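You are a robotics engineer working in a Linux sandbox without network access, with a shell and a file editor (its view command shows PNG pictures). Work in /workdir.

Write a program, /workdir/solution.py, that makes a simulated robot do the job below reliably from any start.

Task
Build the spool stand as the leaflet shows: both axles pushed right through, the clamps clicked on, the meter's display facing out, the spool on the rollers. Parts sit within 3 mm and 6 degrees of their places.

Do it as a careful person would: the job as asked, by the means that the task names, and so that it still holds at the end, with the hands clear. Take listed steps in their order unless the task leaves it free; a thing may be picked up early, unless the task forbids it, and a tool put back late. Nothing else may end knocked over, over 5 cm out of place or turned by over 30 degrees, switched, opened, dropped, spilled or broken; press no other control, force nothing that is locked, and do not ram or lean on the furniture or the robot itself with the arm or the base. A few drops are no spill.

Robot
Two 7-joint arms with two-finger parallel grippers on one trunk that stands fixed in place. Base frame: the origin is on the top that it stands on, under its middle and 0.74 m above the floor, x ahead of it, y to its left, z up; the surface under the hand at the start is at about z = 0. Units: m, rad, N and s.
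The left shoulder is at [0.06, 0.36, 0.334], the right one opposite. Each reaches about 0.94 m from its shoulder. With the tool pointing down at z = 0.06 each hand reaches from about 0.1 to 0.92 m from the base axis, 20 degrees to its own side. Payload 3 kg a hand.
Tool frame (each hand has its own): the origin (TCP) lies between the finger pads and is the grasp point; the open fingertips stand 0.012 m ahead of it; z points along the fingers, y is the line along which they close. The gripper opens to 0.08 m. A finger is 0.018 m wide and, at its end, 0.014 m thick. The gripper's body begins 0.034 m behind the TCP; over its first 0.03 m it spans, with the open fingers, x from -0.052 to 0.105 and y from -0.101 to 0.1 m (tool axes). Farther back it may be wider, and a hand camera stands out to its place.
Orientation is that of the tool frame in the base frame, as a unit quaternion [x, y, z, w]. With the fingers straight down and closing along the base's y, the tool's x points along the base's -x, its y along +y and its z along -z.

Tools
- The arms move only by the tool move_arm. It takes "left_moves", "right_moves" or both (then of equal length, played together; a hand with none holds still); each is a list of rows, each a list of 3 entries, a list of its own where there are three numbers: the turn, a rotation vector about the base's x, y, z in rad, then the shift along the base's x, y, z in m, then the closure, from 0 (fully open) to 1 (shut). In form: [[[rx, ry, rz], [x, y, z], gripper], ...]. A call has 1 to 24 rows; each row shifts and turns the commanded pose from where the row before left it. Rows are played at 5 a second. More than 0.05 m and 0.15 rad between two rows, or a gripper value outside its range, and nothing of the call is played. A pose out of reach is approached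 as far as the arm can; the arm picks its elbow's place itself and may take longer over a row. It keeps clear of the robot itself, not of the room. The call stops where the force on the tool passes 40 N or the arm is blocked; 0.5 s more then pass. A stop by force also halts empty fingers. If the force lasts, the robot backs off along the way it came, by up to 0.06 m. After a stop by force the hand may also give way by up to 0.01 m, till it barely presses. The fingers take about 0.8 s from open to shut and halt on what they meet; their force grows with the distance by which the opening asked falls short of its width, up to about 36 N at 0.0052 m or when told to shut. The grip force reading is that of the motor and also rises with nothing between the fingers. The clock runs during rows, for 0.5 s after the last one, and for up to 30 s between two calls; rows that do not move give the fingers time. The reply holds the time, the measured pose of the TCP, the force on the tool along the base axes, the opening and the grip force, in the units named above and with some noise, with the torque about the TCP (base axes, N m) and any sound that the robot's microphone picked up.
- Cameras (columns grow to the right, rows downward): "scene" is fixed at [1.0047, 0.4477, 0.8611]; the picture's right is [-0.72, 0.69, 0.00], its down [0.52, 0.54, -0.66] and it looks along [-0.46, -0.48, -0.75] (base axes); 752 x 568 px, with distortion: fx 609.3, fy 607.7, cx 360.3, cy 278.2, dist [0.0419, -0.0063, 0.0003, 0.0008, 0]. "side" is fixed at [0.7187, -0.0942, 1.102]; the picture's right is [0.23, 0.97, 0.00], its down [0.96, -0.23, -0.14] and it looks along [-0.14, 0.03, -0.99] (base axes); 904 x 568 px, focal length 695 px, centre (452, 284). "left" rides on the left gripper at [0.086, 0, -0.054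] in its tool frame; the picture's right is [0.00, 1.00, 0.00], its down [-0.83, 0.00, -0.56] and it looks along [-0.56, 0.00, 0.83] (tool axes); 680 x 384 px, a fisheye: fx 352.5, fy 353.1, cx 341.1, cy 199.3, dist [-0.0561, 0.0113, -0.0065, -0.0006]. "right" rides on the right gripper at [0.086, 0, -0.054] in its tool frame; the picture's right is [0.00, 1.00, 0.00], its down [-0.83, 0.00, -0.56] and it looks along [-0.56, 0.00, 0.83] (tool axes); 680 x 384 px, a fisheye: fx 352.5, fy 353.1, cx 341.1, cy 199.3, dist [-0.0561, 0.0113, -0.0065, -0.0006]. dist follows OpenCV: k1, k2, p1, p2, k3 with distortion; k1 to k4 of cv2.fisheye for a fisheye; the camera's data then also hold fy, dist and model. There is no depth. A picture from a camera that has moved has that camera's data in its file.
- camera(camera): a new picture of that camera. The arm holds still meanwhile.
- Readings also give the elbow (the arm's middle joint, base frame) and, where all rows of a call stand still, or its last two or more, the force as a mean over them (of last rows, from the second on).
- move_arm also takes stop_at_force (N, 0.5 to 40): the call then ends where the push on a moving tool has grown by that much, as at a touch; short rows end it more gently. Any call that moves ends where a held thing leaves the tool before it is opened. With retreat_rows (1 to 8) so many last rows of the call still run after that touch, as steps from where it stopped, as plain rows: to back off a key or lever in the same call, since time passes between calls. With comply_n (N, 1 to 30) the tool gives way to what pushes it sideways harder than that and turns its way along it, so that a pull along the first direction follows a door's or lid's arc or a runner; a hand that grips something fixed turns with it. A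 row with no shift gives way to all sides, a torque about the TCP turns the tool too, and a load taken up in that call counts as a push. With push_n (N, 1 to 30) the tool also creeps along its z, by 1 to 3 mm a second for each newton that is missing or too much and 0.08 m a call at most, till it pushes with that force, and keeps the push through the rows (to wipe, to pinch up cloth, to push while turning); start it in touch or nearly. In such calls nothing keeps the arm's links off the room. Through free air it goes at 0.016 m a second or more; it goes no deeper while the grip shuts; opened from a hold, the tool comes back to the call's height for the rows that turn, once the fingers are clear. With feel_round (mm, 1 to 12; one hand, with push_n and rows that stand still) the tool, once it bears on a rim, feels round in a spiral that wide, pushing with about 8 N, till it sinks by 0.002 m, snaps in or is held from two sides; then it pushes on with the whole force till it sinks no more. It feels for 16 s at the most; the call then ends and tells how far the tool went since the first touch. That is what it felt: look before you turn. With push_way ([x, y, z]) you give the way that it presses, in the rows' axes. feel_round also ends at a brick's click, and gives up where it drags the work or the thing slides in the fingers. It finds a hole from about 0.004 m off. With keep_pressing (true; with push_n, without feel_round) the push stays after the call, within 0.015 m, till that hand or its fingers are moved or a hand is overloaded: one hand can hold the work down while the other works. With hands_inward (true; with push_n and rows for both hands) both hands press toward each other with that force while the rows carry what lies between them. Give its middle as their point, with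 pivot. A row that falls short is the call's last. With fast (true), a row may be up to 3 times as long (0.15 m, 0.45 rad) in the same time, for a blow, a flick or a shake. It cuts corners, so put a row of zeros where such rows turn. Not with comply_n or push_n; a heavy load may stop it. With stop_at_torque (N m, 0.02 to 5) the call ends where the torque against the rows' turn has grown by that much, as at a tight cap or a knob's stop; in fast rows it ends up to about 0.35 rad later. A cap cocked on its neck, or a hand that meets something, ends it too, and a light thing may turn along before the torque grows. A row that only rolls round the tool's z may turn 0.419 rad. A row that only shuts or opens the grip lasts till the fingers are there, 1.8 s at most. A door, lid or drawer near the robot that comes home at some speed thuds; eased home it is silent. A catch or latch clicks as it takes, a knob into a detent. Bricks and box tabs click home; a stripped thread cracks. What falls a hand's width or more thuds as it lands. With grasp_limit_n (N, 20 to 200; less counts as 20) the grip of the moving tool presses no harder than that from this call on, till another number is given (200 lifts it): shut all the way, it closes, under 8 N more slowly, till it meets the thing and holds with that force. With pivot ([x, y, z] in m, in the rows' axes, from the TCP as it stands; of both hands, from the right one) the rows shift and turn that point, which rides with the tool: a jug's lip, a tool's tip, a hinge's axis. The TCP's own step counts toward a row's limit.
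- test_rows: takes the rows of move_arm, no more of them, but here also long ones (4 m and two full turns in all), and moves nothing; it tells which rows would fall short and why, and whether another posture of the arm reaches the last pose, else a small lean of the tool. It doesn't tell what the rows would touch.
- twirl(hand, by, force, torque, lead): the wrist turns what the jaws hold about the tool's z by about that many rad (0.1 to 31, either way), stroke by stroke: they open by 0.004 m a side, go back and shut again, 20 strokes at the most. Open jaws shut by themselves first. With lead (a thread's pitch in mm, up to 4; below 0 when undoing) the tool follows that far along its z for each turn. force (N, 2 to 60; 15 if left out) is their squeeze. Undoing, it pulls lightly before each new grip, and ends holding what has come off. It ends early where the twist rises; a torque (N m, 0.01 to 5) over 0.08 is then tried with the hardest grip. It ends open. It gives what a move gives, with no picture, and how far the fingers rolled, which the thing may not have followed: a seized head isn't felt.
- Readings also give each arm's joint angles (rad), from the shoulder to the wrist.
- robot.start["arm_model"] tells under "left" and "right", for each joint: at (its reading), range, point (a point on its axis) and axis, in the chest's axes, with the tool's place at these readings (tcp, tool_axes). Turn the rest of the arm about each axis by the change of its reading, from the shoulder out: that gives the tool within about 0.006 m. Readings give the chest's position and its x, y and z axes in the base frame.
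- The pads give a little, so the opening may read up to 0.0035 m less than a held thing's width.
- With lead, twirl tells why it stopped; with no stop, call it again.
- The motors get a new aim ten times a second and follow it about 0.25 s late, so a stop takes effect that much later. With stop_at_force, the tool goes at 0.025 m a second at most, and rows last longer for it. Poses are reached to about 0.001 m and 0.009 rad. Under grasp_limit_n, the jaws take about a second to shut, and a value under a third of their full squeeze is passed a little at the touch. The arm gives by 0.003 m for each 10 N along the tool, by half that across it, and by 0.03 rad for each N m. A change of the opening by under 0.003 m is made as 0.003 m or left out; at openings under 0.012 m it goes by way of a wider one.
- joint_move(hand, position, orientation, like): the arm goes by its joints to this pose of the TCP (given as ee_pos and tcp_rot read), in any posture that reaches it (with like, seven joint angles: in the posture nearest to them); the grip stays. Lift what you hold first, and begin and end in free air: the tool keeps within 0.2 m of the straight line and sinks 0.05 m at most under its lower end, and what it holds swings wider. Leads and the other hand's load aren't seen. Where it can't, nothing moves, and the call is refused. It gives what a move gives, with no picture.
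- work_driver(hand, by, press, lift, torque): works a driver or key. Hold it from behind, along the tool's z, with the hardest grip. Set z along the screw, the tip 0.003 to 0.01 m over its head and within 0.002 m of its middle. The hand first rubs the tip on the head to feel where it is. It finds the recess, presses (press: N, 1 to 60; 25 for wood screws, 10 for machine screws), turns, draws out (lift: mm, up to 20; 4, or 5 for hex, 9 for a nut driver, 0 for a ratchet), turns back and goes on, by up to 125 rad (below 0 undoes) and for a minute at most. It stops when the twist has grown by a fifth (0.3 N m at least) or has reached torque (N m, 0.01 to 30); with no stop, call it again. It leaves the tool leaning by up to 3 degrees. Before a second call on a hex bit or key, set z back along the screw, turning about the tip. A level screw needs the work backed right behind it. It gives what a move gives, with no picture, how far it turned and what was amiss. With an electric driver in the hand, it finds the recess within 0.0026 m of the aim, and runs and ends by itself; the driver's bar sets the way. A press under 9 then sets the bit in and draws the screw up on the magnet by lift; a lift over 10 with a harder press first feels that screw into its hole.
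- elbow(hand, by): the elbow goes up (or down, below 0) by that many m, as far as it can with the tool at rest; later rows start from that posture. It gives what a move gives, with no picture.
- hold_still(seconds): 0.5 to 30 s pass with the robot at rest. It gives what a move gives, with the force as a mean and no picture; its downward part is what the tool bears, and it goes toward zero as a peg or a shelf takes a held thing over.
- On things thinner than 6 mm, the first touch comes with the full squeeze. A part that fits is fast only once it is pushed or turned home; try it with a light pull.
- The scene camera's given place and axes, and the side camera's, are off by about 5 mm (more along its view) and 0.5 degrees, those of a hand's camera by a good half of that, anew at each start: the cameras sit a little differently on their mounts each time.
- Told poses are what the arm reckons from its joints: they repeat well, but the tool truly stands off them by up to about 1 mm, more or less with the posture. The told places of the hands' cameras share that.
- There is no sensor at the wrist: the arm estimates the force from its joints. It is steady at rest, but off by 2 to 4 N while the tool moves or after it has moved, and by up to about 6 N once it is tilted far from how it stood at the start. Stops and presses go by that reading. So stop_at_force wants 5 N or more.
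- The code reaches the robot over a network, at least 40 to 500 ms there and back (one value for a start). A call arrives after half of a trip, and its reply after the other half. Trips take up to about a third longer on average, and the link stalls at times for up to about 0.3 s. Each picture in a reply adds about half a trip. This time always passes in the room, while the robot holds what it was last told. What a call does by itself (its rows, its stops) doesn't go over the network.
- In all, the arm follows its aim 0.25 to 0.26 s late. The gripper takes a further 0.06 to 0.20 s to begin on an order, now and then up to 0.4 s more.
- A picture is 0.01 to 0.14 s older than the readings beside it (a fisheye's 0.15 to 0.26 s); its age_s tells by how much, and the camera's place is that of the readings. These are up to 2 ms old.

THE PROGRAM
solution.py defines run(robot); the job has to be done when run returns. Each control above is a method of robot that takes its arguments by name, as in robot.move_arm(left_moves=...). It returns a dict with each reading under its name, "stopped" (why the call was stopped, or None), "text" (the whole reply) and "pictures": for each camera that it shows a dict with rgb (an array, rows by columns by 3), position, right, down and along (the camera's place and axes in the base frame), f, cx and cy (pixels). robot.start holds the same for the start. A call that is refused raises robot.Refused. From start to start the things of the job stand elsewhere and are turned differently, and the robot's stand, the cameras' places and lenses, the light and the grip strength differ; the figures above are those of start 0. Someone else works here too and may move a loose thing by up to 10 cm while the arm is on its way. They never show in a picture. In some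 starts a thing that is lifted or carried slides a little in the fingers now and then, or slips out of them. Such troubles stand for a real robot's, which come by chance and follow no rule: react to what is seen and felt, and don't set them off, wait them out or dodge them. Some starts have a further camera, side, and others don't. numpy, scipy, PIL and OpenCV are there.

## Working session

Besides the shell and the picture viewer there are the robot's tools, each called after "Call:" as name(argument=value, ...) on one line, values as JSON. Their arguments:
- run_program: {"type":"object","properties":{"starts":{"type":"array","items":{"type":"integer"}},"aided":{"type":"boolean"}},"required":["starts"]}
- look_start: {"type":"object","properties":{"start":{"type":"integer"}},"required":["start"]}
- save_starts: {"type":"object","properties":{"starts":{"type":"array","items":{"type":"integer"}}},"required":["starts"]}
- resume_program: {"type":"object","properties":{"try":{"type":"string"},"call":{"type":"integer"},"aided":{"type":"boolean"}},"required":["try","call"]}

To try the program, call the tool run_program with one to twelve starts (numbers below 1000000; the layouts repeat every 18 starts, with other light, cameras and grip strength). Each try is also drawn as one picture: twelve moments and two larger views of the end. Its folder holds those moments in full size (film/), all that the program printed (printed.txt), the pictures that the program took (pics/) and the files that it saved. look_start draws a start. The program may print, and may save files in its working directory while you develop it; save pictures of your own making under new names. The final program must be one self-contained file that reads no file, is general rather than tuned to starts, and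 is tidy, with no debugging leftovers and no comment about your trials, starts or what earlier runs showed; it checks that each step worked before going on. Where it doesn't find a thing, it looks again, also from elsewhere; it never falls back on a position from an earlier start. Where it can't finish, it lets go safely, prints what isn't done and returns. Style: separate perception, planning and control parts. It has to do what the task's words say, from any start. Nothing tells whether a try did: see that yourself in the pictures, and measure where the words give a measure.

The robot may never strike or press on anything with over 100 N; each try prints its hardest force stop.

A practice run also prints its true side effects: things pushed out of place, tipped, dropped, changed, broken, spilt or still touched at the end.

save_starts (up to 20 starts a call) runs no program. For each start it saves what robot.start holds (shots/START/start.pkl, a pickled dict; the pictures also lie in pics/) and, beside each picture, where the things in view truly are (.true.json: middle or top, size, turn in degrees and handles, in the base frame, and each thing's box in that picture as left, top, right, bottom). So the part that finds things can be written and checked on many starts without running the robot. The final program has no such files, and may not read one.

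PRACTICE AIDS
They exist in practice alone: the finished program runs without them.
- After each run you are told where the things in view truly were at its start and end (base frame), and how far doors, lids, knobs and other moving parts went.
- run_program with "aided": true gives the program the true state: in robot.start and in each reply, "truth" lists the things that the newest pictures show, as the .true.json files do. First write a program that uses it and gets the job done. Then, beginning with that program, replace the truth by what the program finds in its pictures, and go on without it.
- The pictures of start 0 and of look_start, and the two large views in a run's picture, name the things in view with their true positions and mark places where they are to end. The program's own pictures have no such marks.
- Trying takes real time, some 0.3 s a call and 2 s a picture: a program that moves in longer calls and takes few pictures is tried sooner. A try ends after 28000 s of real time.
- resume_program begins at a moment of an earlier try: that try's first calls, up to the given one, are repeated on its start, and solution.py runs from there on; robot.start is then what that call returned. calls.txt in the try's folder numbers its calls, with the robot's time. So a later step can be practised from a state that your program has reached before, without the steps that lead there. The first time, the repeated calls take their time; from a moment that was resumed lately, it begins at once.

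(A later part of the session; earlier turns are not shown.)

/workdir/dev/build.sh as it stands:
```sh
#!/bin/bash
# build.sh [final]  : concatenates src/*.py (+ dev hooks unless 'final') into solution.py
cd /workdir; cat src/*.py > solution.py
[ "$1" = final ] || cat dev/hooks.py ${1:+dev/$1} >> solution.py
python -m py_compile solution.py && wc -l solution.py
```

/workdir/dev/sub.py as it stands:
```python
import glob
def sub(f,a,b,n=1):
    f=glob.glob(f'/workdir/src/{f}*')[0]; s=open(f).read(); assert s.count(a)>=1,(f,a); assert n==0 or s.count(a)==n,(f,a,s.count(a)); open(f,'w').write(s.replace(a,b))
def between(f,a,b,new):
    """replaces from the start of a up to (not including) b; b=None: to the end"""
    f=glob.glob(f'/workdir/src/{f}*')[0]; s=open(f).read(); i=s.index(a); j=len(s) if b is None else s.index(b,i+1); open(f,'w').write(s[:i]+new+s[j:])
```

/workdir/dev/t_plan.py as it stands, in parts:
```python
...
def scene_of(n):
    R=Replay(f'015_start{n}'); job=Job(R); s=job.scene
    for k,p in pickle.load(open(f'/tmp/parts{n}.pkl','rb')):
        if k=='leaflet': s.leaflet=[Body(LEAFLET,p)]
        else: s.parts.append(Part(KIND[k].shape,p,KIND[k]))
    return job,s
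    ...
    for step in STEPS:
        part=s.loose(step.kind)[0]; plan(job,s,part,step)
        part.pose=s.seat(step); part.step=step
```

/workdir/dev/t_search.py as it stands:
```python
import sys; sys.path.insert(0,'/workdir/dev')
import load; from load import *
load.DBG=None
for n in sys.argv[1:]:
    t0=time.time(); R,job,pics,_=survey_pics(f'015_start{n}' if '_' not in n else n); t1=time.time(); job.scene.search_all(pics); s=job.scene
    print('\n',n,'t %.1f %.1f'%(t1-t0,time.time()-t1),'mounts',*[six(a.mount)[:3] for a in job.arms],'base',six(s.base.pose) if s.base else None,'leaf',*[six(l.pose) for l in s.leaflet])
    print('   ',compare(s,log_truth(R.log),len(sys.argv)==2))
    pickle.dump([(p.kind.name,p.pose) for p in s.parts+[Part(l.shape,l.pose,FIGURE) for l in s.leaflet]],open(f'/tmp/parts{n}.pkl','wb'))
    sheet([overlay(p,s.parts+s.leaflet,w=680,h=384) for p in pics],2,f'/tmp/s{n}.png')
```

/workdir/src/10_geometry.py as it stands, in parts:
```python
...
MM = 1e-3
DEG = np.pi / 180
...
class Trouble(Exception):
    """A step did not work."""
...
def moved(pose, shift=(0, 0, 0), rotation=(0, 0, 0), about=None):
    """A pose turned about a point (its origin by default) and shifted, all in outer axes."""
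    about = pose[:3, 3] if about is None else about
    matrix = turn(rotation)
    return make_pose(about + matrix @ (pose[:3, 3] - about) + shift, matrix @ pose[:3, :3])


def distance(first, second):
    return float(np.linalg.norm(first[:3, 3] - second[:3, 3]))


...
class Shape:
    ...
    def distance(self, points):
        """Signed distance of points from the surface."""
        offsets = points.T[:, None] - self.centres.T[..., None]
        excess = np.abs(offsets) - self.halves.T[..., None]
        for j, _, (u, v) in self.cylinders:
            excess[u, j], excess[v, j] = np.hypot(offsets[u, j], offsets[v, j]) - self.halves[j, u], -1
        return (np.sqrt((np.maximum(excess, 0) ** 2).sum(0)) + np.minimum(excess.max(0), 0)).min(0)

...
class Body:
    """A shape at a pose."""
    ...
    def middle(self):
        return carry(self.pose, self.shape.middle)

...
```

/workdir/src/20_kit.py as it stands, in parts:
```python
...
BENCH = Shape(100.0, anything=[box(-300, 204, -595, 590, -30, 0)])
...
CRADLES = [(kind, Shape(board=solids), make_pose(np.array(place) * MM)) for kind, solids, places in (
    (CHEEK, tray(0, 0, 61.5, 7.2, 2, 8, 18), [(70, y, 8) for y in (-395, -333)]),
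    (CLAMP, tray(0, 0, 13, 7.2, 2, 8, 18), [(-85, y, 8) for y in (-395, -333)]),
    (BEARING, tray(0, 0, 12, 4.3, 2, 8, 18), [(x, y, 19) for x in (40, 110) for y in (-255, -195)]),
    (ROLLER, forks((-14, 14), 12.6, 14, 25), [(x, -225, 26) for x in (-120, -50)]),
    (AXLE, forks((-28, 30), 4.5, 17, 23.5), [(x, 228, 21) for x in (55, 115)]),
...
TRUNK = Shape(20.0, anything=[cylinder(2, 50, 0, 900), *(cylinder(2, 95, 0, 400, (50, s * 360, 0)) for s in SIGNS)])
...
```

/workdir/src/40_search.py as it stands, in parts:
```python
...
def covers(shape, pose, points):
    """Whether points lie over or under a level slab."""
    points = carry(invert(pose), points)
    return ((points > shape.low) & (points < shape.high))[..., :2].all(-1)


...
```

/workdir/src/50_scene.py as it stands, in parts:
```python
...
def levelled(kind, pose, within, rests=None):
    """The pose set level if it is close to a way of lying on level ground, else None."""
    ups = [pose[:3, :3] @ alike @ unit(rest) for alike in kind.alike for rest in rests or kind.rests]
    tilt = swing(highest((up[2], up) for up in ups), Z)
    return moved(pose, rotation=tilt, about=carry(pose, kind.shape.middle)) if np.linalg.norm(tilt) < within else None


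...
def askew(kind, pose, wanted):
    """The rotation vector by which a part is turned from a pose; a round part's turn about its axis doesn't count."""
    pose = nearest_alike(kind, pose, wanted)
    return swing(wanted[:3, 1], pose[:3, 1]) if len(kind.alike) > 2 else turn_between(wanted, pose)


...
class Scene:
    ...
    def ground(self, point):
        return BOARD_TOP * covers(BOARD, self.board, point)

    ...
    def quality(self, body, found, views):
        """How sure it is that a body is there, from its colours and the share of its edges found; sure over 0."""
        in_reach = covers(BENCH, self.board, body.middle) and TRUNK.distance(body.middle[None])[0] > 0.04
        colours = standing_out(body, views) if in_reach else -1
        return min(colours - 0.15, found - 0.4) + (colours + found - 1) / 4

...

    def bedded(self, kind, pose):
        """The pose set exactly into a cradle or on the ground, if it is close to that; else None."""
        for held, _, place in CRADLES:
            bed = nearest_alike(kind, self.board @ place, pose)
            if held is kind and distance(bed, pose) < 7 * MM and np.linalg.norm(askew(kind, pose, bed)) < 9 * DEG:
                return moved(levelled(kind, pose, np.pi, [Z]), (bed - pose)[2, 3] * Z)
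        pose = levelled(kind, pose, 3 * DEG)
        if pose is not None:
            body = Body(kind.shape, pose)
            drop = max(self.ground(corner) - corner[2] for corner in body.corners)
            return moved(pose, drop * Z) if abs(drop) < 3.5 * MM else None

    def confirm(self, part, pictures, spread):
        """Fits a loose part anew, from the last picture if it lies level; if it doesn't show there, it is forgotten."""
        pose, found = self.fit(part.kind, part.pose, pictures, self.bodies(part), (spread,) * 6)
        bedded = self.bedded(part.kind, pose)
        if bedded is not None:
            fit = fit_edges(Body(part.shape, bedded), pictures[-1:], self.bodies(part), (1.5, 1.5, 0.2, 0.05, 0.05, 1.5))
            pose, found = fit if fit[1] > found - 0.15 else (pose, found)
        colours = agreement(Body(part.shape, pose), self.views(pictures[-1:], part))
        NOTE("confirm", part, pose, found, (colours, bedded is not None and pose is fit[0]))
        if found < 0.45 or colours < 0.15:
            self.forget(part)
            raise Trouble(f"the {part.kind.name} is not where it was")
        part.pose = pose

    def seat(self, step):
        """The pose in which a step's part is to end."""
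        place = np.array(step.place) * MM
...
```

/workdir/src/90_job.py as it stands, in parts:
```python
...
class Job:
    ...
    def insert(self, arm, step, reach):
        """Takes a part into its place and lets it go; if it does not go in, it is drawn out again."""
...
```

```bash
cd /workdir; export OMP_NUM_THREADS=1; sed -i "s/'leaf',\*\[six(l.pose) for l in s.leaflet\])/'board',six(s.board)[[0,1,5]])/; s/'mounts',\*\[six(a.mount)\[:3\] for a in job.arms\],//; s/^load.DBG=None//" dev/t_search.py; sed -i "s/s.parts+\[Part(l.shape,l.pose,FIGURE) for l in s.leaflet\]\]/s.parts+[Part(l.shape,l.pose,FIGURE) for l in s.leaflet]]+[('board',s.board)]/" dev/t_search.py; sed -i "s/        if k=='leaflet': s.leaflet/        if k=='board': s.board=p\n        elif k=='leaflet': s.leaflet/; s/part=s.loose(step.kind)\[0\]; plan/part=s.loose(step.kind)[0]; b=s.bedded(part.kind,part.pose); print('  ' if b is not None else 'NB',end=''); part.pose=part.pose if b is None else b; plan/" dev/t_plan.py; (python dev/t_search.py 0 1 2 3 6 8 > /tmp/o1 2>&1 & python dev/t_search.py 9 10 11 12 14 16 > /tmp/o2 2>&1; wait); cat /tmp/o1 /tmp/o2 | grep -v '^$' | cut -c1-330; python dev/t_plan.py 0
```

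```text
 0 t 1.3 25.1 base [500.81 -12.18   7.17  -0.01  -0.02  -0.14] board [479.89 -12.8   -0.12]
    ['cheek [-1.6 -2.4  2.5]', 'cheek [-1.3 -2.6  1.4]', 'bearing [-1.  -2.7  1.2]', 'bearing [-0.7 -2.7  1.4]', 'axle [-0.2 -2.5  2. ]', 'roller [-0.9 -3.1 -0.9]', 'cartridge [-0.5 -2.5  3.5]', 'clamp [-1.4 -1.6  3.4]', 'clamp [-1.3 -1.9  2.7]']
 1 t 1.1 29.3 base [500.66 -11.37   7.68  -0.    -0.01  -0.18] board [479.83 -12.05  -0.18]
    ['bearing [-3.6  1.1  0.9]', 'cartridge [-1.5 -1.   3.4]']
 2 t 1.1 33.8 base [500.47 -11.34   7.93  -0.01  -0.01  -0.  ] board [479.06 -10.44  -0.18]
    ['roller [-2.2 -0.6  2. ]', 'axle [ 3.  -1.3 -0.2]', 'cartridge [-2.2 -0.8  2.9]']
 3 t 1.2 24.9 base [498.12 -11.4    9.68   0.     0.    -0.05] board [477.5  -11.24   0.05]
    ['bearing [-3.4 -0.6  1.8]', 'roller [-2.3 -1.1  1.6]', 'roller [-2.3 -2.3 -0.8]', 'axle [-2.9 -2.2  0.3]', 'cartridge [-2.3 -0.8  2.6]', 'spool [-3.  -1.1  0. ]']
 6 t 1.1 26.4 base [499.36 -10.78   9.78  -0.01   0.01  -0.02] board [479.18 -10.83  -0.03]
    ['axle [ 1.8 -1.8  1.6]', 'meter [-2.3 -2.1  2. ]']
 8 t 1.1 30.5 base [499.51 -10.43   9.29   0.    -0.01  -0.19] board [479.8  -10.9   -0.06]
    ['axle [ 3.1 -1.8  0.1]', 'cartridge [ 0.7 -0.   3.7]']
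 9 t 1.3 36.1 base [500.28  -9.74  10.76   0.     0.01  -0.44] board [481.02 -11.3    0.18]
    ['bearing [ 0.3  2.7 -1.8]', 'bearing [-0.9  3.4 -1.2]', 'axle [ 2.9 -1.7 -2.7]', 'axle [ 1.8 -2.3 -3. ]', 'meter [-2.9 -0.3  2.6]', 'guide [ 0.9  2.6 -1.7]', 'clamp [-2.8  1.9 -1.7]', 'clamp [-2.4  2.2 -1.3]']
 10 t 1.2 25.1 base [500.35 -10.39  10.11   0.     0.01  -0.25] board [480.21  -9.49  -0.17]
    []
 11 t 1.3 27.1 base [ 499.79 -111.52    7.83   -0.      0.     -0.11] board [ 478.63 -111.14   -0.07]
    ['cheek [-2.9 -1.1  1.4]', 'clamp [-2.5 -0.3  1.7]']
 12 t 1.1 37.5 base [498.6  -10.21   9.32  -0.     0.     0.  ] board [478.45  -9.72  -0.  ]
    ['axle [-3.   0.1  1. ]', 'cartridge [-1.7  0.4  2.9]']
 14 t 1.1 35.7 base [499.89 -11.56   7.65  -0.    -0.01  -0.16] board [479.42 -10.82  -0.14]
    ['roller [-1.1 -2.1 -2.2]', 'cartridge [-1.2 -1.9  2.1]']
 16 t 1.2 26.5 base [430.73  -6.64  10.36  -0.01  -0.01  45.08] board [415.11 -20.65  45.24]
    ['bearing [-1.6  0.8  2.4]', 'bearing [-0.5  2.9  1.6]', 'axle [-1.5 -4.9 -0.3]', 'axle [-1.9 -4.7  0.3]', 'cartridge [-0.6  0.8  3.3]', 'MISSING meter@[0.3  0.36 0.01]', 'spool [ 0.2 -3.   0.9]', 'EXTRA meter@[-0.07  0.3   0.02]']
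== 0
NBcartridge 134 144 0.3 0.1 l grip0 tilt0 yaw-0 open54 c0.5 -> l grip0 tilt0 yaw-0 open54 c1.8
  cheek 80 212 0.3 0.1 r grip1 tilt0 yaw-0 open30 c0.9 -> r grip1 tilt0 yaw-0 open30 c1.4
  cheek 102 214 0.3 0.1 r grip1 tilt0 yaw0 open30 c0.4 -> r grip1 tilt0 yaw-0 open30 c1.4
  bearing 104 4608 0.4 0.1 r grip0 tilt0 yaw-1 open25 c0.8 -> r grip0 tilt0 yaw-0 open25 c1.0
  bearing 148 4536 0.3 0.1 r grip0 tilt0 yaw-3 open25 c0.5 -> r grip0 tilt0 yaw-0 open25 c1.0
  bearing 107 3072 0.3 0.1 r grip0 tilt0 yaw-0 open25 c0.7 -> r grip0 tilt0 yaw-0 open25 c1.0
  bearing 132 4416 0.3 0.1 r grip0 tilt0 yaw0 open25 c0.5 -> r grip0 tilt0 yaw-0 open25 c1.0
  roller 83 4032 0.4 0.3 r grip1 tilt15 yaw90 open34 c2.4 -> r grip1 tilt15 yaw90 open42 c1.9
  roller 126 4032 0.3 0.3 r grip0 tilt0 yaw89 open42 c1.7 -> r grip0 tilt15 yaw90 open42 c1.8
  axle 236 3648 0.7 0.1 l grip0 tilt0 yaw-91 open36 c1.1 -> l grip0 tilt0 yaw-90 open36 c2.1
  axle 166 3456 0.6 0.6 l grip0 tilt15 yaw-91 open36 c3.3 -> l grip0 tilt15 yaw-90 open28 c2.8
  clamp 55 156 0.2 0.1 r grip0 tilt0 yaw-0 open30 c1.2 -> r grip0 tilt0 yaw-0 open30 c1.1
  clamp 34 162 0.2 0.1 r grip0 tilt0 yaw-0 open30 c1.2 -> r grip0 tilt0 yaw-0 open30 c1.1
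  guide 308 434 0.5 0.1 l grip0 tilt0 yaw-89 open30 c0.4 -> l grip0 tilt0 yaw-90 open30 c0.7
  meter 80 40 0.3 0.1 l grip1 tilt15 yaw34 open66 c0.7 -> l grip1 tilt15 yaw-0 open66 c2.3
  spool 23 576 0.1 0.0 l grip0 tilt15 yaw-0 open70 c0.6 -> l grip0 tilt0 yaw-0 open70 c0.1
```

```bash
cd /workdir; export OMP_NUM_THREADS=1; python - <<'E'
import sys; sys.path.insert(0,'dev')
from sub import *
sub('50','''        in_reach = covers(BENCH, self.board, body.middle) and TRUNK.distance(body.middle[None])[0] > 0.04
''','''        middle = body.middle
        in_reach = covers(BENCH, self.board, middle) and TRUNK.distance(middle[None])[0] > 0.04 and middle[0] > 0.05
''')
between('50','    def bedded','    def confirm','''    def cradle_place(self, kind, pose):
        """The place in a cradle that a part is in, or None."""
        places = (self.board @ place for held, _, place in CRADLES if held is kind)
        return next((place for place in places
                     if distance(place, pose) < 8 * MM and np.linalg.norm(askew(kind, pose, place)) < 9 * DEG), None)

    def bedded(self, kind, pose):
        """The pose set exactly into a cradle or on the ground, if it is close to that; else None."""
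        place = self.cradle_place(kind, pose)
        if place is not None:
            pose = levelled(kind, pose, np.pi, [Z])
            return moved(pose, (place - pose)[2, 3] * Z)
        pose = levelled(kind, pose, 3 * DEG)
        if pose is not None:
            drop = max(self.ground(corner) - corner[2] for corner in Body(kind.shape, pose).corners)
            return moved(pose, drop * Z) if abs(drop) < 4.5 * MM else None

''')
sub('50','''            raise Trouble(f"the {part.kind.name} is not where it was")
        part.pose = pose
''','''            raise Trouble(f"the {part.kind.name} is not where it was")
        part.pose, place = pose, self.cradle_place(part.kind, pose)
        if place is not None:
            self.board = moved(self.board, (pose - place)[:3, 3] * (1, 1, 0))
''')
E
dev/build.sh; python dev/t_search.py 16 | cut -c1-300
```

```text
1940 solution.py

 16 t 1.3 32.3 base [430.73  -6.64  10.36  -0.01  -0.01  45.08] board [415.11 -20.65  45.24]
    ['cheek [-0.6  1.3  0.2]', 'cheek [-0.8  0.9  0.5]', 'bearing [-1.6  0.8  2.4]', 'bearing [-0.3 -0.3  1.7]', 'bearing [-0.5  2.9  1.6]', 'bearing [0.8 0.3 1.1]', 'roller [-0.4  0.3  1. ]', 'axle [-1.5 -4.9 -0.3]', 'roller [-0.7  0.8  0.3]', 'axle [-1.9 -4.7  0.3]', 'cartridge [-0.6  0.8  3.3]', 
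```

Call:
run_program(starts=[0,3], aided=true)

```text
start 0: the program ran to its end; ended at 769 s after 340 calls; force stops 0; side effects: none; picture: runs/022_start0/film.png
truly, at the start (base frame, m): side cheek middle [0.55, -0.405, 0.027], turned 90.0 degrees; side cheek middle [0.55, -0.343, 0.027], turned 90.0 degrees; red bearing middle [0.589, -0.265, 0.019], turned 0.0 degrees; red bearing middle [0.589, -0.205, 0.019], turned 0.0 degrees; red bearing middle [0.519, -0.265, 0.019], turned 0.0 degrees; red bearing middle [0.519, -0.205, 0.019], turned 0.0 degrees; flanged roller middle [0.429, -0.235, 0.026], turned 0.0 degrees; knobbed axle middle [0.594, 0.222, 0.021], turned 0.0 degrees; flanged roller middle [0.359, -0.235, 0.026], turned 0.0 degrees; knobbed axle middle [0.534, 0.222, 0.021], turned 0.0 degrees; desiccant cartridge middle [0.57, -0.135, 0.022], turned 90.0 degrees; humidity meter middle [0.553, 0.408, 0.024], turned 125.0 degrees; filament guide middle [0.42, -0.135, 0.048], turned 90.0 degrees; sample spool middle [0.41, 0.32, 0.08], turned -142.0 degrees; bearing clamp middle [0.395, -0.405, 0.022], turned 90.0 degrees; bearing clamp middle [0.395, -0.343, 0.022], turned 90.0 degrees
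truly, at the end (base frame, m): side cheek middle [0.5, -0.046, 0.037], turned 90.0 degrees; side cheek middle [0.5, 0.026, 0.037], turned 90.0 degrees; red bearing middle [0.539, -0.046, 0.052], turned 0.0 degrees; red bearing middle [0.539, 0.026, 0.052], turned 0.0 degrees; red bearing middle [0.41, 0.08, 0.023], turned -24.0 degrees; red bearing middle [0.436, 0.14, 0.023], turned -24.0 degrees; flanged roller middle [0.423, 0.11, 0.024], turned -24.0 degrees; knobbed axle middle [0.594, 0.221, 0.021], turned 0.0 degrees; flanged roller middle [0.54, -0.011, 0.051], turned 0.0 degrees; knobbed axle middle [0.422, 0.108, 0.023], turned -24.0 degrees; desiccant cartridge middle [0.5, -0.011, 0.032], turned 90.0 degrees; humidity meter middle [0.553, 0.408, 0.024], turned 125.0 degrees; filament guide middle [0.42, -0.135, 0.048], turned 90.0 degrees; sample spool middle [0.41, 0.32, 0.08], turned -104.0 degrees; bearing clamp middle [0.395, -0.405, 0.022], turned 90.0 degrees; bearing clamp middle [0.395, -0.343, 0.022], turned 90.0 degrees
cheek: the cheek slipped out of the hand
bearing: the bearing slipped out of the hand
axle: the axle does not sit in its place
axle: the axle did not go in
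axle: the axle did not go in
axle: the axle did not go in
axle: the axle is not where it was
axle: there is no way to take hold of it
axle: there is no way to take hold of it
axle: there is no way to take hold of it
axle: there is no way to take hold of it
axle: there is no way to take hold of it
axle: there is no way to take hold of it
Stopped: the axle could not be put in. Not done: axle, axle, clamp, clamp, guide, meter, spool
calls 340 pics 81 cpu 96

start 3: the program ran to its end; ended at 552 s after 291 calls; force stops 0; side effects: stand axle2 is still touched; picture: runs/022_start3/film.png
truly, at the start (base frame, m): side cheek middle [0.55, -0.405, 0.027], turned 90.0 degrees; side cheek middle [0.55, -0.343, 0.027], turned 90.0 degrees; red bearing middle [0.589, -0.265, 0.019], turned 0.0 degrees; red bearing middle [0.589, -0.205, 0.019], turned 0.0 degrees; red bearing middle [0.519, -0.265, 0.019], turned 0.0 degrees; red bearing middle [0.519, -0.205, 0.019], turned 0.0 degrees; flanged roller middle [0.429, -0.235, 0.026], turned 0.0 degrees; knobbed axle middle [0.594, 0.222, 0.021], turned 0.0 degrees; flanged roller middle [0.359, -0.235, 0.026], turned 0.0 degrees; knobbed axle middle [0.534, 0.222, 0.021], turned 0.0 degrees; desiccant cartridge middle [0.57, -0.135, 0.022], turned 90.0 degrees; humidity meter middle [0.612, 0.458, 0.007], turned -136.0 degrees; filament guide middle [0.42, -0.135, 0.048], turned 90.0 degrees; sample spool middle [0.41, 0.32, 0.08], turned -134.0 degrees; bearing clamp middle [0.395, -0.405, 0.022], turned 90.0 degrees; bearing clamp middle [0.395, -0.343, 0.022], turned 90.0 degrees
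truly, at the end (base frame, m): side cheek middle [0.5, -0.046, 0.037], turned 90.0 degrees; side cheek middle [0.5, 0.026, 0.037], turned 90.0 degrees; red bearing middle [0.54, -0.046, 0.052], turned -1.0 degrees; red bearing middle [0.54, 0.026, 0.052], turned 180.0 degrees; red bearing middle [0.402, -0.4, 0.325], turned -16.0 degrees; red bearing middle [0.467, -0.4, 0.328], turned -82.0 degrees; flanged roller middle [0.435, -0.4, 0.326], turned -86.0 degrees; knobbed axle middle [0.594, 0.221, 0.021], turned 0.0 degrees; flanged roller middle [0.54, -0.011, 0.051], turned -180.0 degrees; knobbed axle middle [0.432, -0.4, 0.326], turned -76.0 degrees; desiccant cartridge middle [0.5, -0.01, 0.032], turned 90.0 degrees; humidity meter middle [0.612, 0.458, 0.007], turned -136.0 degrees; filament guide middle [0.42, -0.135, 0.048], turned 90.0 degrees; sample spool middle [0.41, 0.32, 0.08], turned -108.0 degrees; bearing clamp middle [0.395, -0.405, 0.022], turned 90.0 degrees; bearing clamp middle [0.395, -0.343, 0.022], turned 90.0 degrees
bearing: the bearing slipped out of the hand
axle: the axle did not go in
axle: the axle does not sit in its place
axle: the axle did not go in
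axle: the axle did not go in
axle: the axle did not go in
axle: there is no place to put it down
axle: there is no place to put it down
axle: there is no place to put it down
axle: there is no place to put it down
axle: there is no place to put it down
axle: there is no place to put it down
axle: there is no place to put it down
Stopped: the axle could not be put in. Not done: axle, axle, clamp, clamp, guide, meter, spool
calls 291 pics 68 cpu 121
```

```bash
cd /workdir; wc -l src/*; cat dev/notes.py; cat dev/build.sh
```

```text
  251 src/10_geometry.py
  208 src/20_kit.py
  130 src/30_camera.py
  204 src/40_search.py
  290 src/50_scene.py
   66 src/60_kinematics.py
  272 src/70_planning.py
  135 src/80_control.py
  347 src/90_job.py
 1903 total
"""notes.py RUN [kinds/whats filter] [-p idx,idx] : prints notes with errors against the truth; draws pictures"""
import sys; sys.path.insert(0,'/workdir/dev')
from load import *
def fmt(x):
    if isinstance(x,(float,np.floating)): return '%.2f'%x
    if isinstance(x,np.ndarray): return str(np.round(six(x),1)) if x.shape==(4,4) else str(np.round(x,2))
    if isinstance(x,(tuple,list)): return '('+' '.join(fmt(y) for y in x)+')'
    return str(x)[:60]
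def truth_err(log,i,kind,pose):
    if kind is None or pose is None or kind not in KIND: return None
    while i>0 and log[i][0]!='camera': i-=1
    m=carry(pose,KIND[kind].shape.middle); T=[t for t in (log[i][2].get('truth') or []) if kind_of(t)==kind]
    if not T: return None
    t=min(T,key=lambda t:np.linalg.norm(np.array(t['centre'])-m)); return (m-t['centre'])*1000
def picture_at(log,notes,i):
    while log[i][0]!='camera': i-=1
    side=log[i][1]['camera']; ms=[n[3] for n in notes if n[1]=='mount' and n[5]==side and n[0]<=max(i,25)]
    return Picture(unpack(log[i][2])['pictures'][side],ms[-1] if ms else np.eye(4))
if __name__=='__main__':
    log,notes=runlog(sys.argv[1]); a=sys.argv[2:]
    if a and a[0]=='-p':
        ims=[]; labs=[]
        for i in map(int,a[1].split(',')):
            ns=[n for n in notes if n[0]==i and n[2] in KIND and n[1] not in('misfit',)]
            last={}
            for n in ns: last[(n[1],n[2],len(last) if n[1]=='cheek' else 0)]=Body(KIND[n[2]].shape,n[3])
            ims.append(overlay(picture_at(log,notes,i),list(last.values()) if len(a)<3 else [])); labs.append(i)
        sheet(ims,2,labels=labs)
    else:
        lo,hi=0,1e9
        if a and ':' in a[0]: lo,hi=map(int,a.pop(0).split(':'))
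        for i,what,kind,pose,x,y in notes:
            if lo<=i<=hi and (what not in('go','mount','cheek','load','state') and not a or what in a or kind in a and what not in('cheek',)):
                e=truth_err(log,i,kind,pose) if what not in('push','click','misfit') else None
                print(i,what,kind or '', (str(np.round(six(pose),1)) if what in('stand','mount') else ''),fmt(x),fmt(y),'' if e is None else 'err '+str(np.round(e,1)))
#!/bin/bash
# build.sh [final]  : concatenates src/*.py (+ dev hooks unless 'final') into solution.py
cd /workdir; cat src/*.py > solution.py
[ "$1" = final ] || cat dev/hooks.py ${1:+dev/$1} >> solution.py
python -m py_compile solution.py && wc -l solution.py
```

```bash
cd /workdir; cat src/90_job.py
```

```text
# ---------------------------------------------------------------------------------------------
# The job
# ---------------------------------------------------------------------------------------------

# Where on the board the hands look to see all of the bench.
SURVEY = [(-0.09, 0.05), (0.08, 0.17), (-0.09, 0.29), (0.08, 0.41),
          (0.08, -0.41), (-0.09, -0.29), (0.08, -0.17), (-0.09, -0.05)]
# By how many mm a part is set off its reckoned way, try after try; after three misses it is gripped anew.
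NUDGES = [(0, 0), (1.2, 0), (-1.2, 0), (0, 0), (0, 1), (0, -1), (0, 0), (2, 0), (-2, 0), (0, 0), (0, 2), (0, -2)]
# How high over the bench a hand travels: with a load, which may slip, and without one.
LOW, HIGH = 0.028, 0.15
# How many moves a step may take before the job is given up.
PATIENCE = 14


class Job:
    def __init__(self, robot):
        self.robot = robot
        self.arms = [Arm(robot, side) for side in ("left", "right")]
        self.busy = self.arms[0]
        self.scene = Scene([Picture(data) for data in robot.start["pictures"].values()])
        self.tries = dict.fromkeys(STEPS, 0)

    def other(self, arm):
        return self.arms[arm is self.arms[0]]

    def go(self, arm, goal, floor=LOW, wait=2):
        """Takes a hand to a pose over whatever is in the way."""
        obstacles = self.scene.obstacles()
        postures, strains = arm.chain.postures(goal[None], obstacles)
        if not np.isfinite(strains[0]):
            raise Trouble(f"the {arm.side} arm can't reach there")
        arm.play(plan_route(arm, goal, postures[0], obstacles, floor), wait=wait)
        if abs(arm.joints[2]) > abs(postures[0, 2]) + 0.3:
            arm.raise_elbow()
        NOTE("go", None, goal, 0, (postures[0], arm.joints))

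    def park(self, arm):
        self.go(arm, make_pose((0.48, 0.42 if arm.side == "left" else -0.40, 0.33), DOWN), HIGH, wait=0)

    def take_turn(self, arm):
        """Clears the other hand away to its own side."""
        if arm is not self.busy:
            self.park(self.busy)
        self.busy = arm

    # Looking

    def look_at(self, target, far, arms=None, **wishes):
        """A picture of a point from above, by an empty hand."""
        arms = [arm for arm in arms or self.arms if not arm.load]
        arm, pose = plan_view(arms, target, far, self.scene.obstacles(), **wishes)
        self.take_turn(arm)
        self.go(arm, pose, HIGH)
        return arm.look()

    def survey(self):
        """Looks the bench over with both hands, and finds out how their cameras sit."""
        shots = {arm: [(self.robot.start["pictures"][arm.side], tool_at_start(self.robot, arm.side))] for arm in self.arms}
        for x, y in SURVEY:
            target = carry(self.scene.board, (x, y, 0))
            for arm in self.arms[::1 if y > 0 else -1]:
                try:
                    _, pose = plan_view([arm], target, 0.41, self.scene.obstacles(), lowest=0.28)
                except Trouble:
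                    continue
                self.take_turn(arm)
                arm.opening = WIDEST
                self.go(arm, pose, HIGH)
                shots[arm].append((arm.photograph(), arm.pose))
                break
        pictures = []
        for arm in self.arms:
            arm.mount = find_mount(shots[arm])
            NOTE("mount", None, arm.mount, 0, arm.side)
            pictures += [Picture(data, arm.mount, [Body(fingers_shape(WIDEST), tool)]) for data, tool in shots[arm][1:]]
        self.scene.search_all(pictures)
        return pictures

    def look_round(self, place, far):
        """Pictures of a place from two sides."""
        pictures = []
        with contextlib.suppress(Trouble):
            for _ in range(2):
                pictures.append(self.look_at(place, far, unlike=pictures))
        return pictures

    def hunt(self, kind):
        """Looks for a missing part: near where it was last, or else anywhere on the bench."""
        scene, missing = self.scene, self.scene.missing(kind)
        for part in [part for part in scene.lost if part.kind is kind][-1:]:
            if scene.search(kind, self.look_round(part.middle * (1, 1, 0), 0.3)):
                return
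        views = scene.views(self.survey())
        for place in likely_places(kind, views, scene.board, 5):
            if scene.missing(kind) == missing:
                scene.search(kind, self.look_round(place, 0.25))

    def find_stand(self, picture):
        """Finds the stand in a picture or, if it has moved out of that, in pictures from elsewhere."""
        scene = self.scene
        if not scene.follow_stand([picture]):
            if not scene.search_stand([picture]):
                scene.search_stand(self.look_round(scene.base.middle, 0.35))
            raise Trouble("the stand is not where it was")

    def see_display(self, meter, picture):
        """Looks at both faces of the meter, as far as they can be seen, until its display shows."""
        orient_meter(meter, picture, self.scene.bodies(meter))
        for facing in (meter.pose[:3, 0], -meter.pose[:3, 0]):
            if not meter.display_seen and abs(facing[2]) < 0.7:
                picture = self.look_at(meter.middle, 0.22, sides=[facing])
                self.scene.confirm(meter, [picture], 3)
                orient_meter(meter, picture, self.scene.bodies(meter))

    def show_display(self, arm):
        """Holds the meter up before the other hand's camera, to see which way round it is."""
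        meter, viewer = arm.load, self.other(arm)
        for side, spin in itertools.product((1, -1), turns(X, 4)):
            view = view_pose(METER.shape.middle, 0.2, spin @ turn(swing(SIGHT, -side * X)))
            meeting = plan_meeting(arm, arm.grasp, viewer, Grasp(view, None), meter.shape, self.scene)
            if meeting is not None and not meter.display_seen:
                self.go(arm, meeting @ arm.grasp.pose)
                self.come_up(viewer, meeting @ view)
                picture, hand = viewer.look(), arm.bodies(arm.pose)[0]
                meter.pose, _ = fit_edges(meter, [picture], [hand], (3, 3, 3, 3, 3, 3))
                orient_meter(meter, picture, [hand])
                arm.grasp = Grasp(invert(meter.pose) @ arm.pose, arm.grasp.grip)
                self.draw_away(viewer)
        if not meter.display_seen:
            raise Trouble("the meter's display is not to be seen")

    # Handling

    def plan_pick(self, part, step):
        picks = pick_reaches(self.arms, part, self.scene)
        seats = seat_site(part, step, self.scene).reaches(self.arms, grasps_of(part.kind))
        return plan_direct(picks, seats) or plan_handover(picks, seats, part.shape, self.scene)[0]

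    def look_over(self, part, step):
        """A picture of a part from the side on which a jaw will touch it, if that can be told."""
        far = 0.22 + part.shape.radius
        try:
            reach = self.plan_pick(part, step)
            picture = self.look_at(part.middle, far, [reach.arm], sides=np.outer(SIGNS, reach.tool[:3, 1]), lowest=HIGH)
        except Trouble:
            picture = self.look_at(part.middle, far, lowest=HIGH)
        self.scene.confirm(part, [picture], 4)
        return picture

    def fetch(self, step):
        """Picks up the nearest part for a step, unless that turns out to sit in one of its places already."""
        scene = self.scene
        if scene.missing(step.kind):
            self.hunt(step.kind)
        if not scene.loose(step.kind):
            raise Trouble(f"no {step.kind.name} is to be seen")
        part = min(scene.loose(step.kind), key=lambda part: distance(part.pose, scene.seat(step)))
        overview, viewer = self.look_over(part, step), self.busy
        if part.kind is METER:
            self.see_display(part, overview)
        for other in STEPS:
            if other.kind is part.kind and not other.clicks and not self.done(other) and scene.in_place(part, other):
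                scene.put(part, other)
                return
        reach = self.plan_pick(part, step)
        arm, planned = reach.arm, part.pose
        self.take_turn(arm)
        arm.opening = reach.opening
        self.go(arm, backed(reach.tool, 0.045), LOW if arm is viewer else HIGH)
        scene.confirm(part, [overview, arm.look()], 2.5)
        if distance(planned, part.pose) > 8 * MM:
            raise Trouble(f"the {part.kind.name} has moved")
        arm.take(part, reach.grasp)
        arm.shift(0.02 * Z, step=0.01)

    def set_down(self, arm, reach):
        """Lowers the load on to the board and lets it go."""
        self.go(arm, moved(reach.tool, 0.03 * Z))
        arm.shift(-0.018 * Z, step=0.01)
        arm.shift(-0.015 * Z, step=1.5 * MM, touch=6)
        arm.let_go(reach.opening)

    def regrip(self, arm, step):
        """Gets the load out of a grasp that does not serve: by standing it on the board, or by way of the other hand."""
        reach = plan_rest(arm, [Z], self.scene)
        if not reach:
            with contextlib.suppress(NoPlan):
                return self.hand_over(arm, step)
        reach = reach or plan_rest(arm, arm.load.kind.rests, self.scene)
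        if not reach:
            raise Trouble("there is no place to put it down")
        self.set_down(arm, reach)

    def come_up(self, arm, goal):
        """Brings a hand to the other one, along its fingers."""
        self.go(arm, backed(goal, 0.075), HIGH, wait=0)
        arm.play([goal], step=0.02, wait=2)

    def draw_away(self, arm):
        arm.shift(-0.075 * arm.aim[:3, 2], step=0.03)
        self.park(arm)

    def hand_over(self, giver, step):
        """Passes a part to the other hand, in a grasp with which that one can seat it."""
        part, taker = giver.load, self.other(giver)
        holding = Reach(giver, giver.grasp, giver.pose, 0.0, None)
        seats = seat_site(part, step, self.scene).reaches([taker], grasps_of(part.kind))
        _, reach, meeting = plan_handover([holding], seats, part.shape, self.scene)
        self.go(giver, meeting @ giver.grasp.pose)
        if self.measure_grasp(giver, giver.look()) > 2.5 * MM:
            return
        taker.opening = opening_for(reach.grasp.grip, 6)
        self.come_up(taker, backed(part.pose @ reach.grasp.pose, 0.045))
        try:
            part.pose, found = fit_edges(part, [taker.look()], giver.bodies(giver.pose)[:1], (2, 2, 2, 1, 1, 1))
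            NOTE("hand", part, part.pose, found, 0)
            taker.take(part, reach.grasp)
        except Trouble:
            self.draw_away(taker)
            raise
        giver.load = None
        giver.let_go(opening_for(giver.grasp.grip, 6))
        self.draw_away(giver)
        self.busy = taker

    def measure_grasp(self, arm, picture):
        """Finds a hand's load in its own picture; gives how far that is from where it was thought to be."""
        part, before = arm.load, arm.load.corners
        self.scene.fit_load(part, picture, arm.pose)
        arm.grasp = arm.grasp.as_measured(part, arm.pose)
        return np.linalg.norm(part.corners - before, axis=1).max()

    def take_bearings(self, arm):
        """Finds the stand and the hand's load in one picture."""
        picture = arm.look()
        self.find_stand(picture)
        self.measure_grasp(arm, picture)

    def line_up(self, arm, step):
        """Holds a part over its place; gives the reach that seats it, or None if the hand's grasp has none."""
        for count in range(5):
            reach = plan_seat(arm, step, self.scene)
            view = reach and moved(reach.tool, step.rise * Z)
            if not reach or count and distance(view, arm.pose) < 8 * MM and angle(view, arm.pose) < 5 * DEG:
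                return reach
            self.go(arm, view)
            self.take_bearings(arm)
        raise Trouble("the part does not stay put in the hand")

    def insert(self, arm, step, reach):
        """Takes a part into its place and lets it go; if it does not go in, it is drawn out again."""
        part, axes, above = arm.load, self.scene.base.pose[:3, :3], arm.aim
        way, travel = axes @ step.way, (step.depth - step.drop + 2) * MM
        nudge = np.array(NUDGES[self.tries[step] % len(NUDGES)]) @ (axes[:, 0], np.cross(way, axes[:, 0])) * MM
        self.tries[step] += 1
        entry = moved(reach.tool, nudge - way * travel)
        over = moved(entry, (above - entry)[2, 3] * Z)
        arm.play([over, moved(entry, -way * 3 * MM)], step=0.02, wait=1)
        arm.settle(entry, way, 0.7 * MM)
        entry = arm.aim
        arm.shift(way * (way @ (reach.tool - arm.pose)[:3, 3]), step=step.pace * MM, wait=1, touch=step.touch)
        short = (reach.tool - arm.pose)[:3, 3] @ way
        NOTE("push", part, part.pose, short / MM, (arm.reply["stopped"], arm.read("force"), invert(reach.tool) @ arm.pose))
        if short < step.slack * MM and (not step.clicks or self.click(arm, way)):
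            self.take_bearings(arm)
            if self.scene.in_place(part, step, step.drop + step.slack - 2):
                arm.let_go(reach.opening)
                self.check_seated(arm, part, step)
                return
        arm.misses += 1
        arm.play([entry, over], step=0.008)
        raise Trouble(f"the {part.kind.name} did not go in")

    @staticmethod
    def click(arm, way):
        """Presses a part home; tells whether it clicked."""
        arm.shift(16 * MM * way, step=1.5 * MM, touch=26)
        clicked = "snap" in arm.reply["text"]
        NOTE("click", arm.load, arm.load.pose, clicked, (arm.reply["stopped"], arm.read("force")))
        arm.play([arm.pose], wait=1)
        return clicked

    def check_seated(self, arm, part, step):
        picture = arm.look()
        self.find_stand(picture)
        if not self.scene.fit_seated(part, step, picture):
            raise Trouble(f"the {part.kind.name} does not sit in its place")
        self.scene.put(part, step)

    def advance(self, step):
        """Makes the next move that a step needs, from how things stand."""
        arm = self.busy
        if not self.scene.base:
            self.hunt(BASE)
        elif not arm.load:
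            self.fetch(step)
        elif step.kind is METER and not arm.load.display_seen:
            self.show_display(arm)
        elif arm.misses < 3 and (reach := self.line_up(arm, step)):
            self.insert(arm, step, reach)
        else:
            self.regrip(arm, step)

    def done(self, step):
        return any(part.step is step for part in self.scene.parts)

    def carry_out(self, step):
        for _ in range(PATIENCE):
            try:
                self.advance(step)
            except Trouble as trouble:
                print(f"{step.kind.name}: {trouble}")
                NOTE("trouble", None, None, 0, str(trouble))
                if isinstance(trouble, Slip):
                    self.scene.forget(trouble.part)
            if self.done(step):
                return
        raise Trouble(f"the {step.kind.name} could not be put in")

    def build(self):
        self.survey()
        for kind in filter(self.scene.missing, KINDS):
            self.hunt(kind)
        for step in STEPS:
            while not self.done(step):
                self.carry_out(step)

    def stand_back(self):
        """Puts down what is held, and takes the hands away."""
        for arm in sorted(self.arms, key=lambda arm: arm is not self.busy):
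            with contextlib.suppress(Trouble):
                if arm.load and (reach := plan_rest(arm, arm.load.kind.rests, self.scene)):
                    self.set_down(arm, reach)
            with contextlib.suppress(Trouble):
                self.park(arm)


def run(robot):
    job = Job(robot)
    try:
        job.build()
    except Trouble as trouble:
        print(f"Stopped: {trouble}. Not done:", ", ".join(step.kind.name for step in STEPS if not job.done(step)))
    job.stand_back()
```

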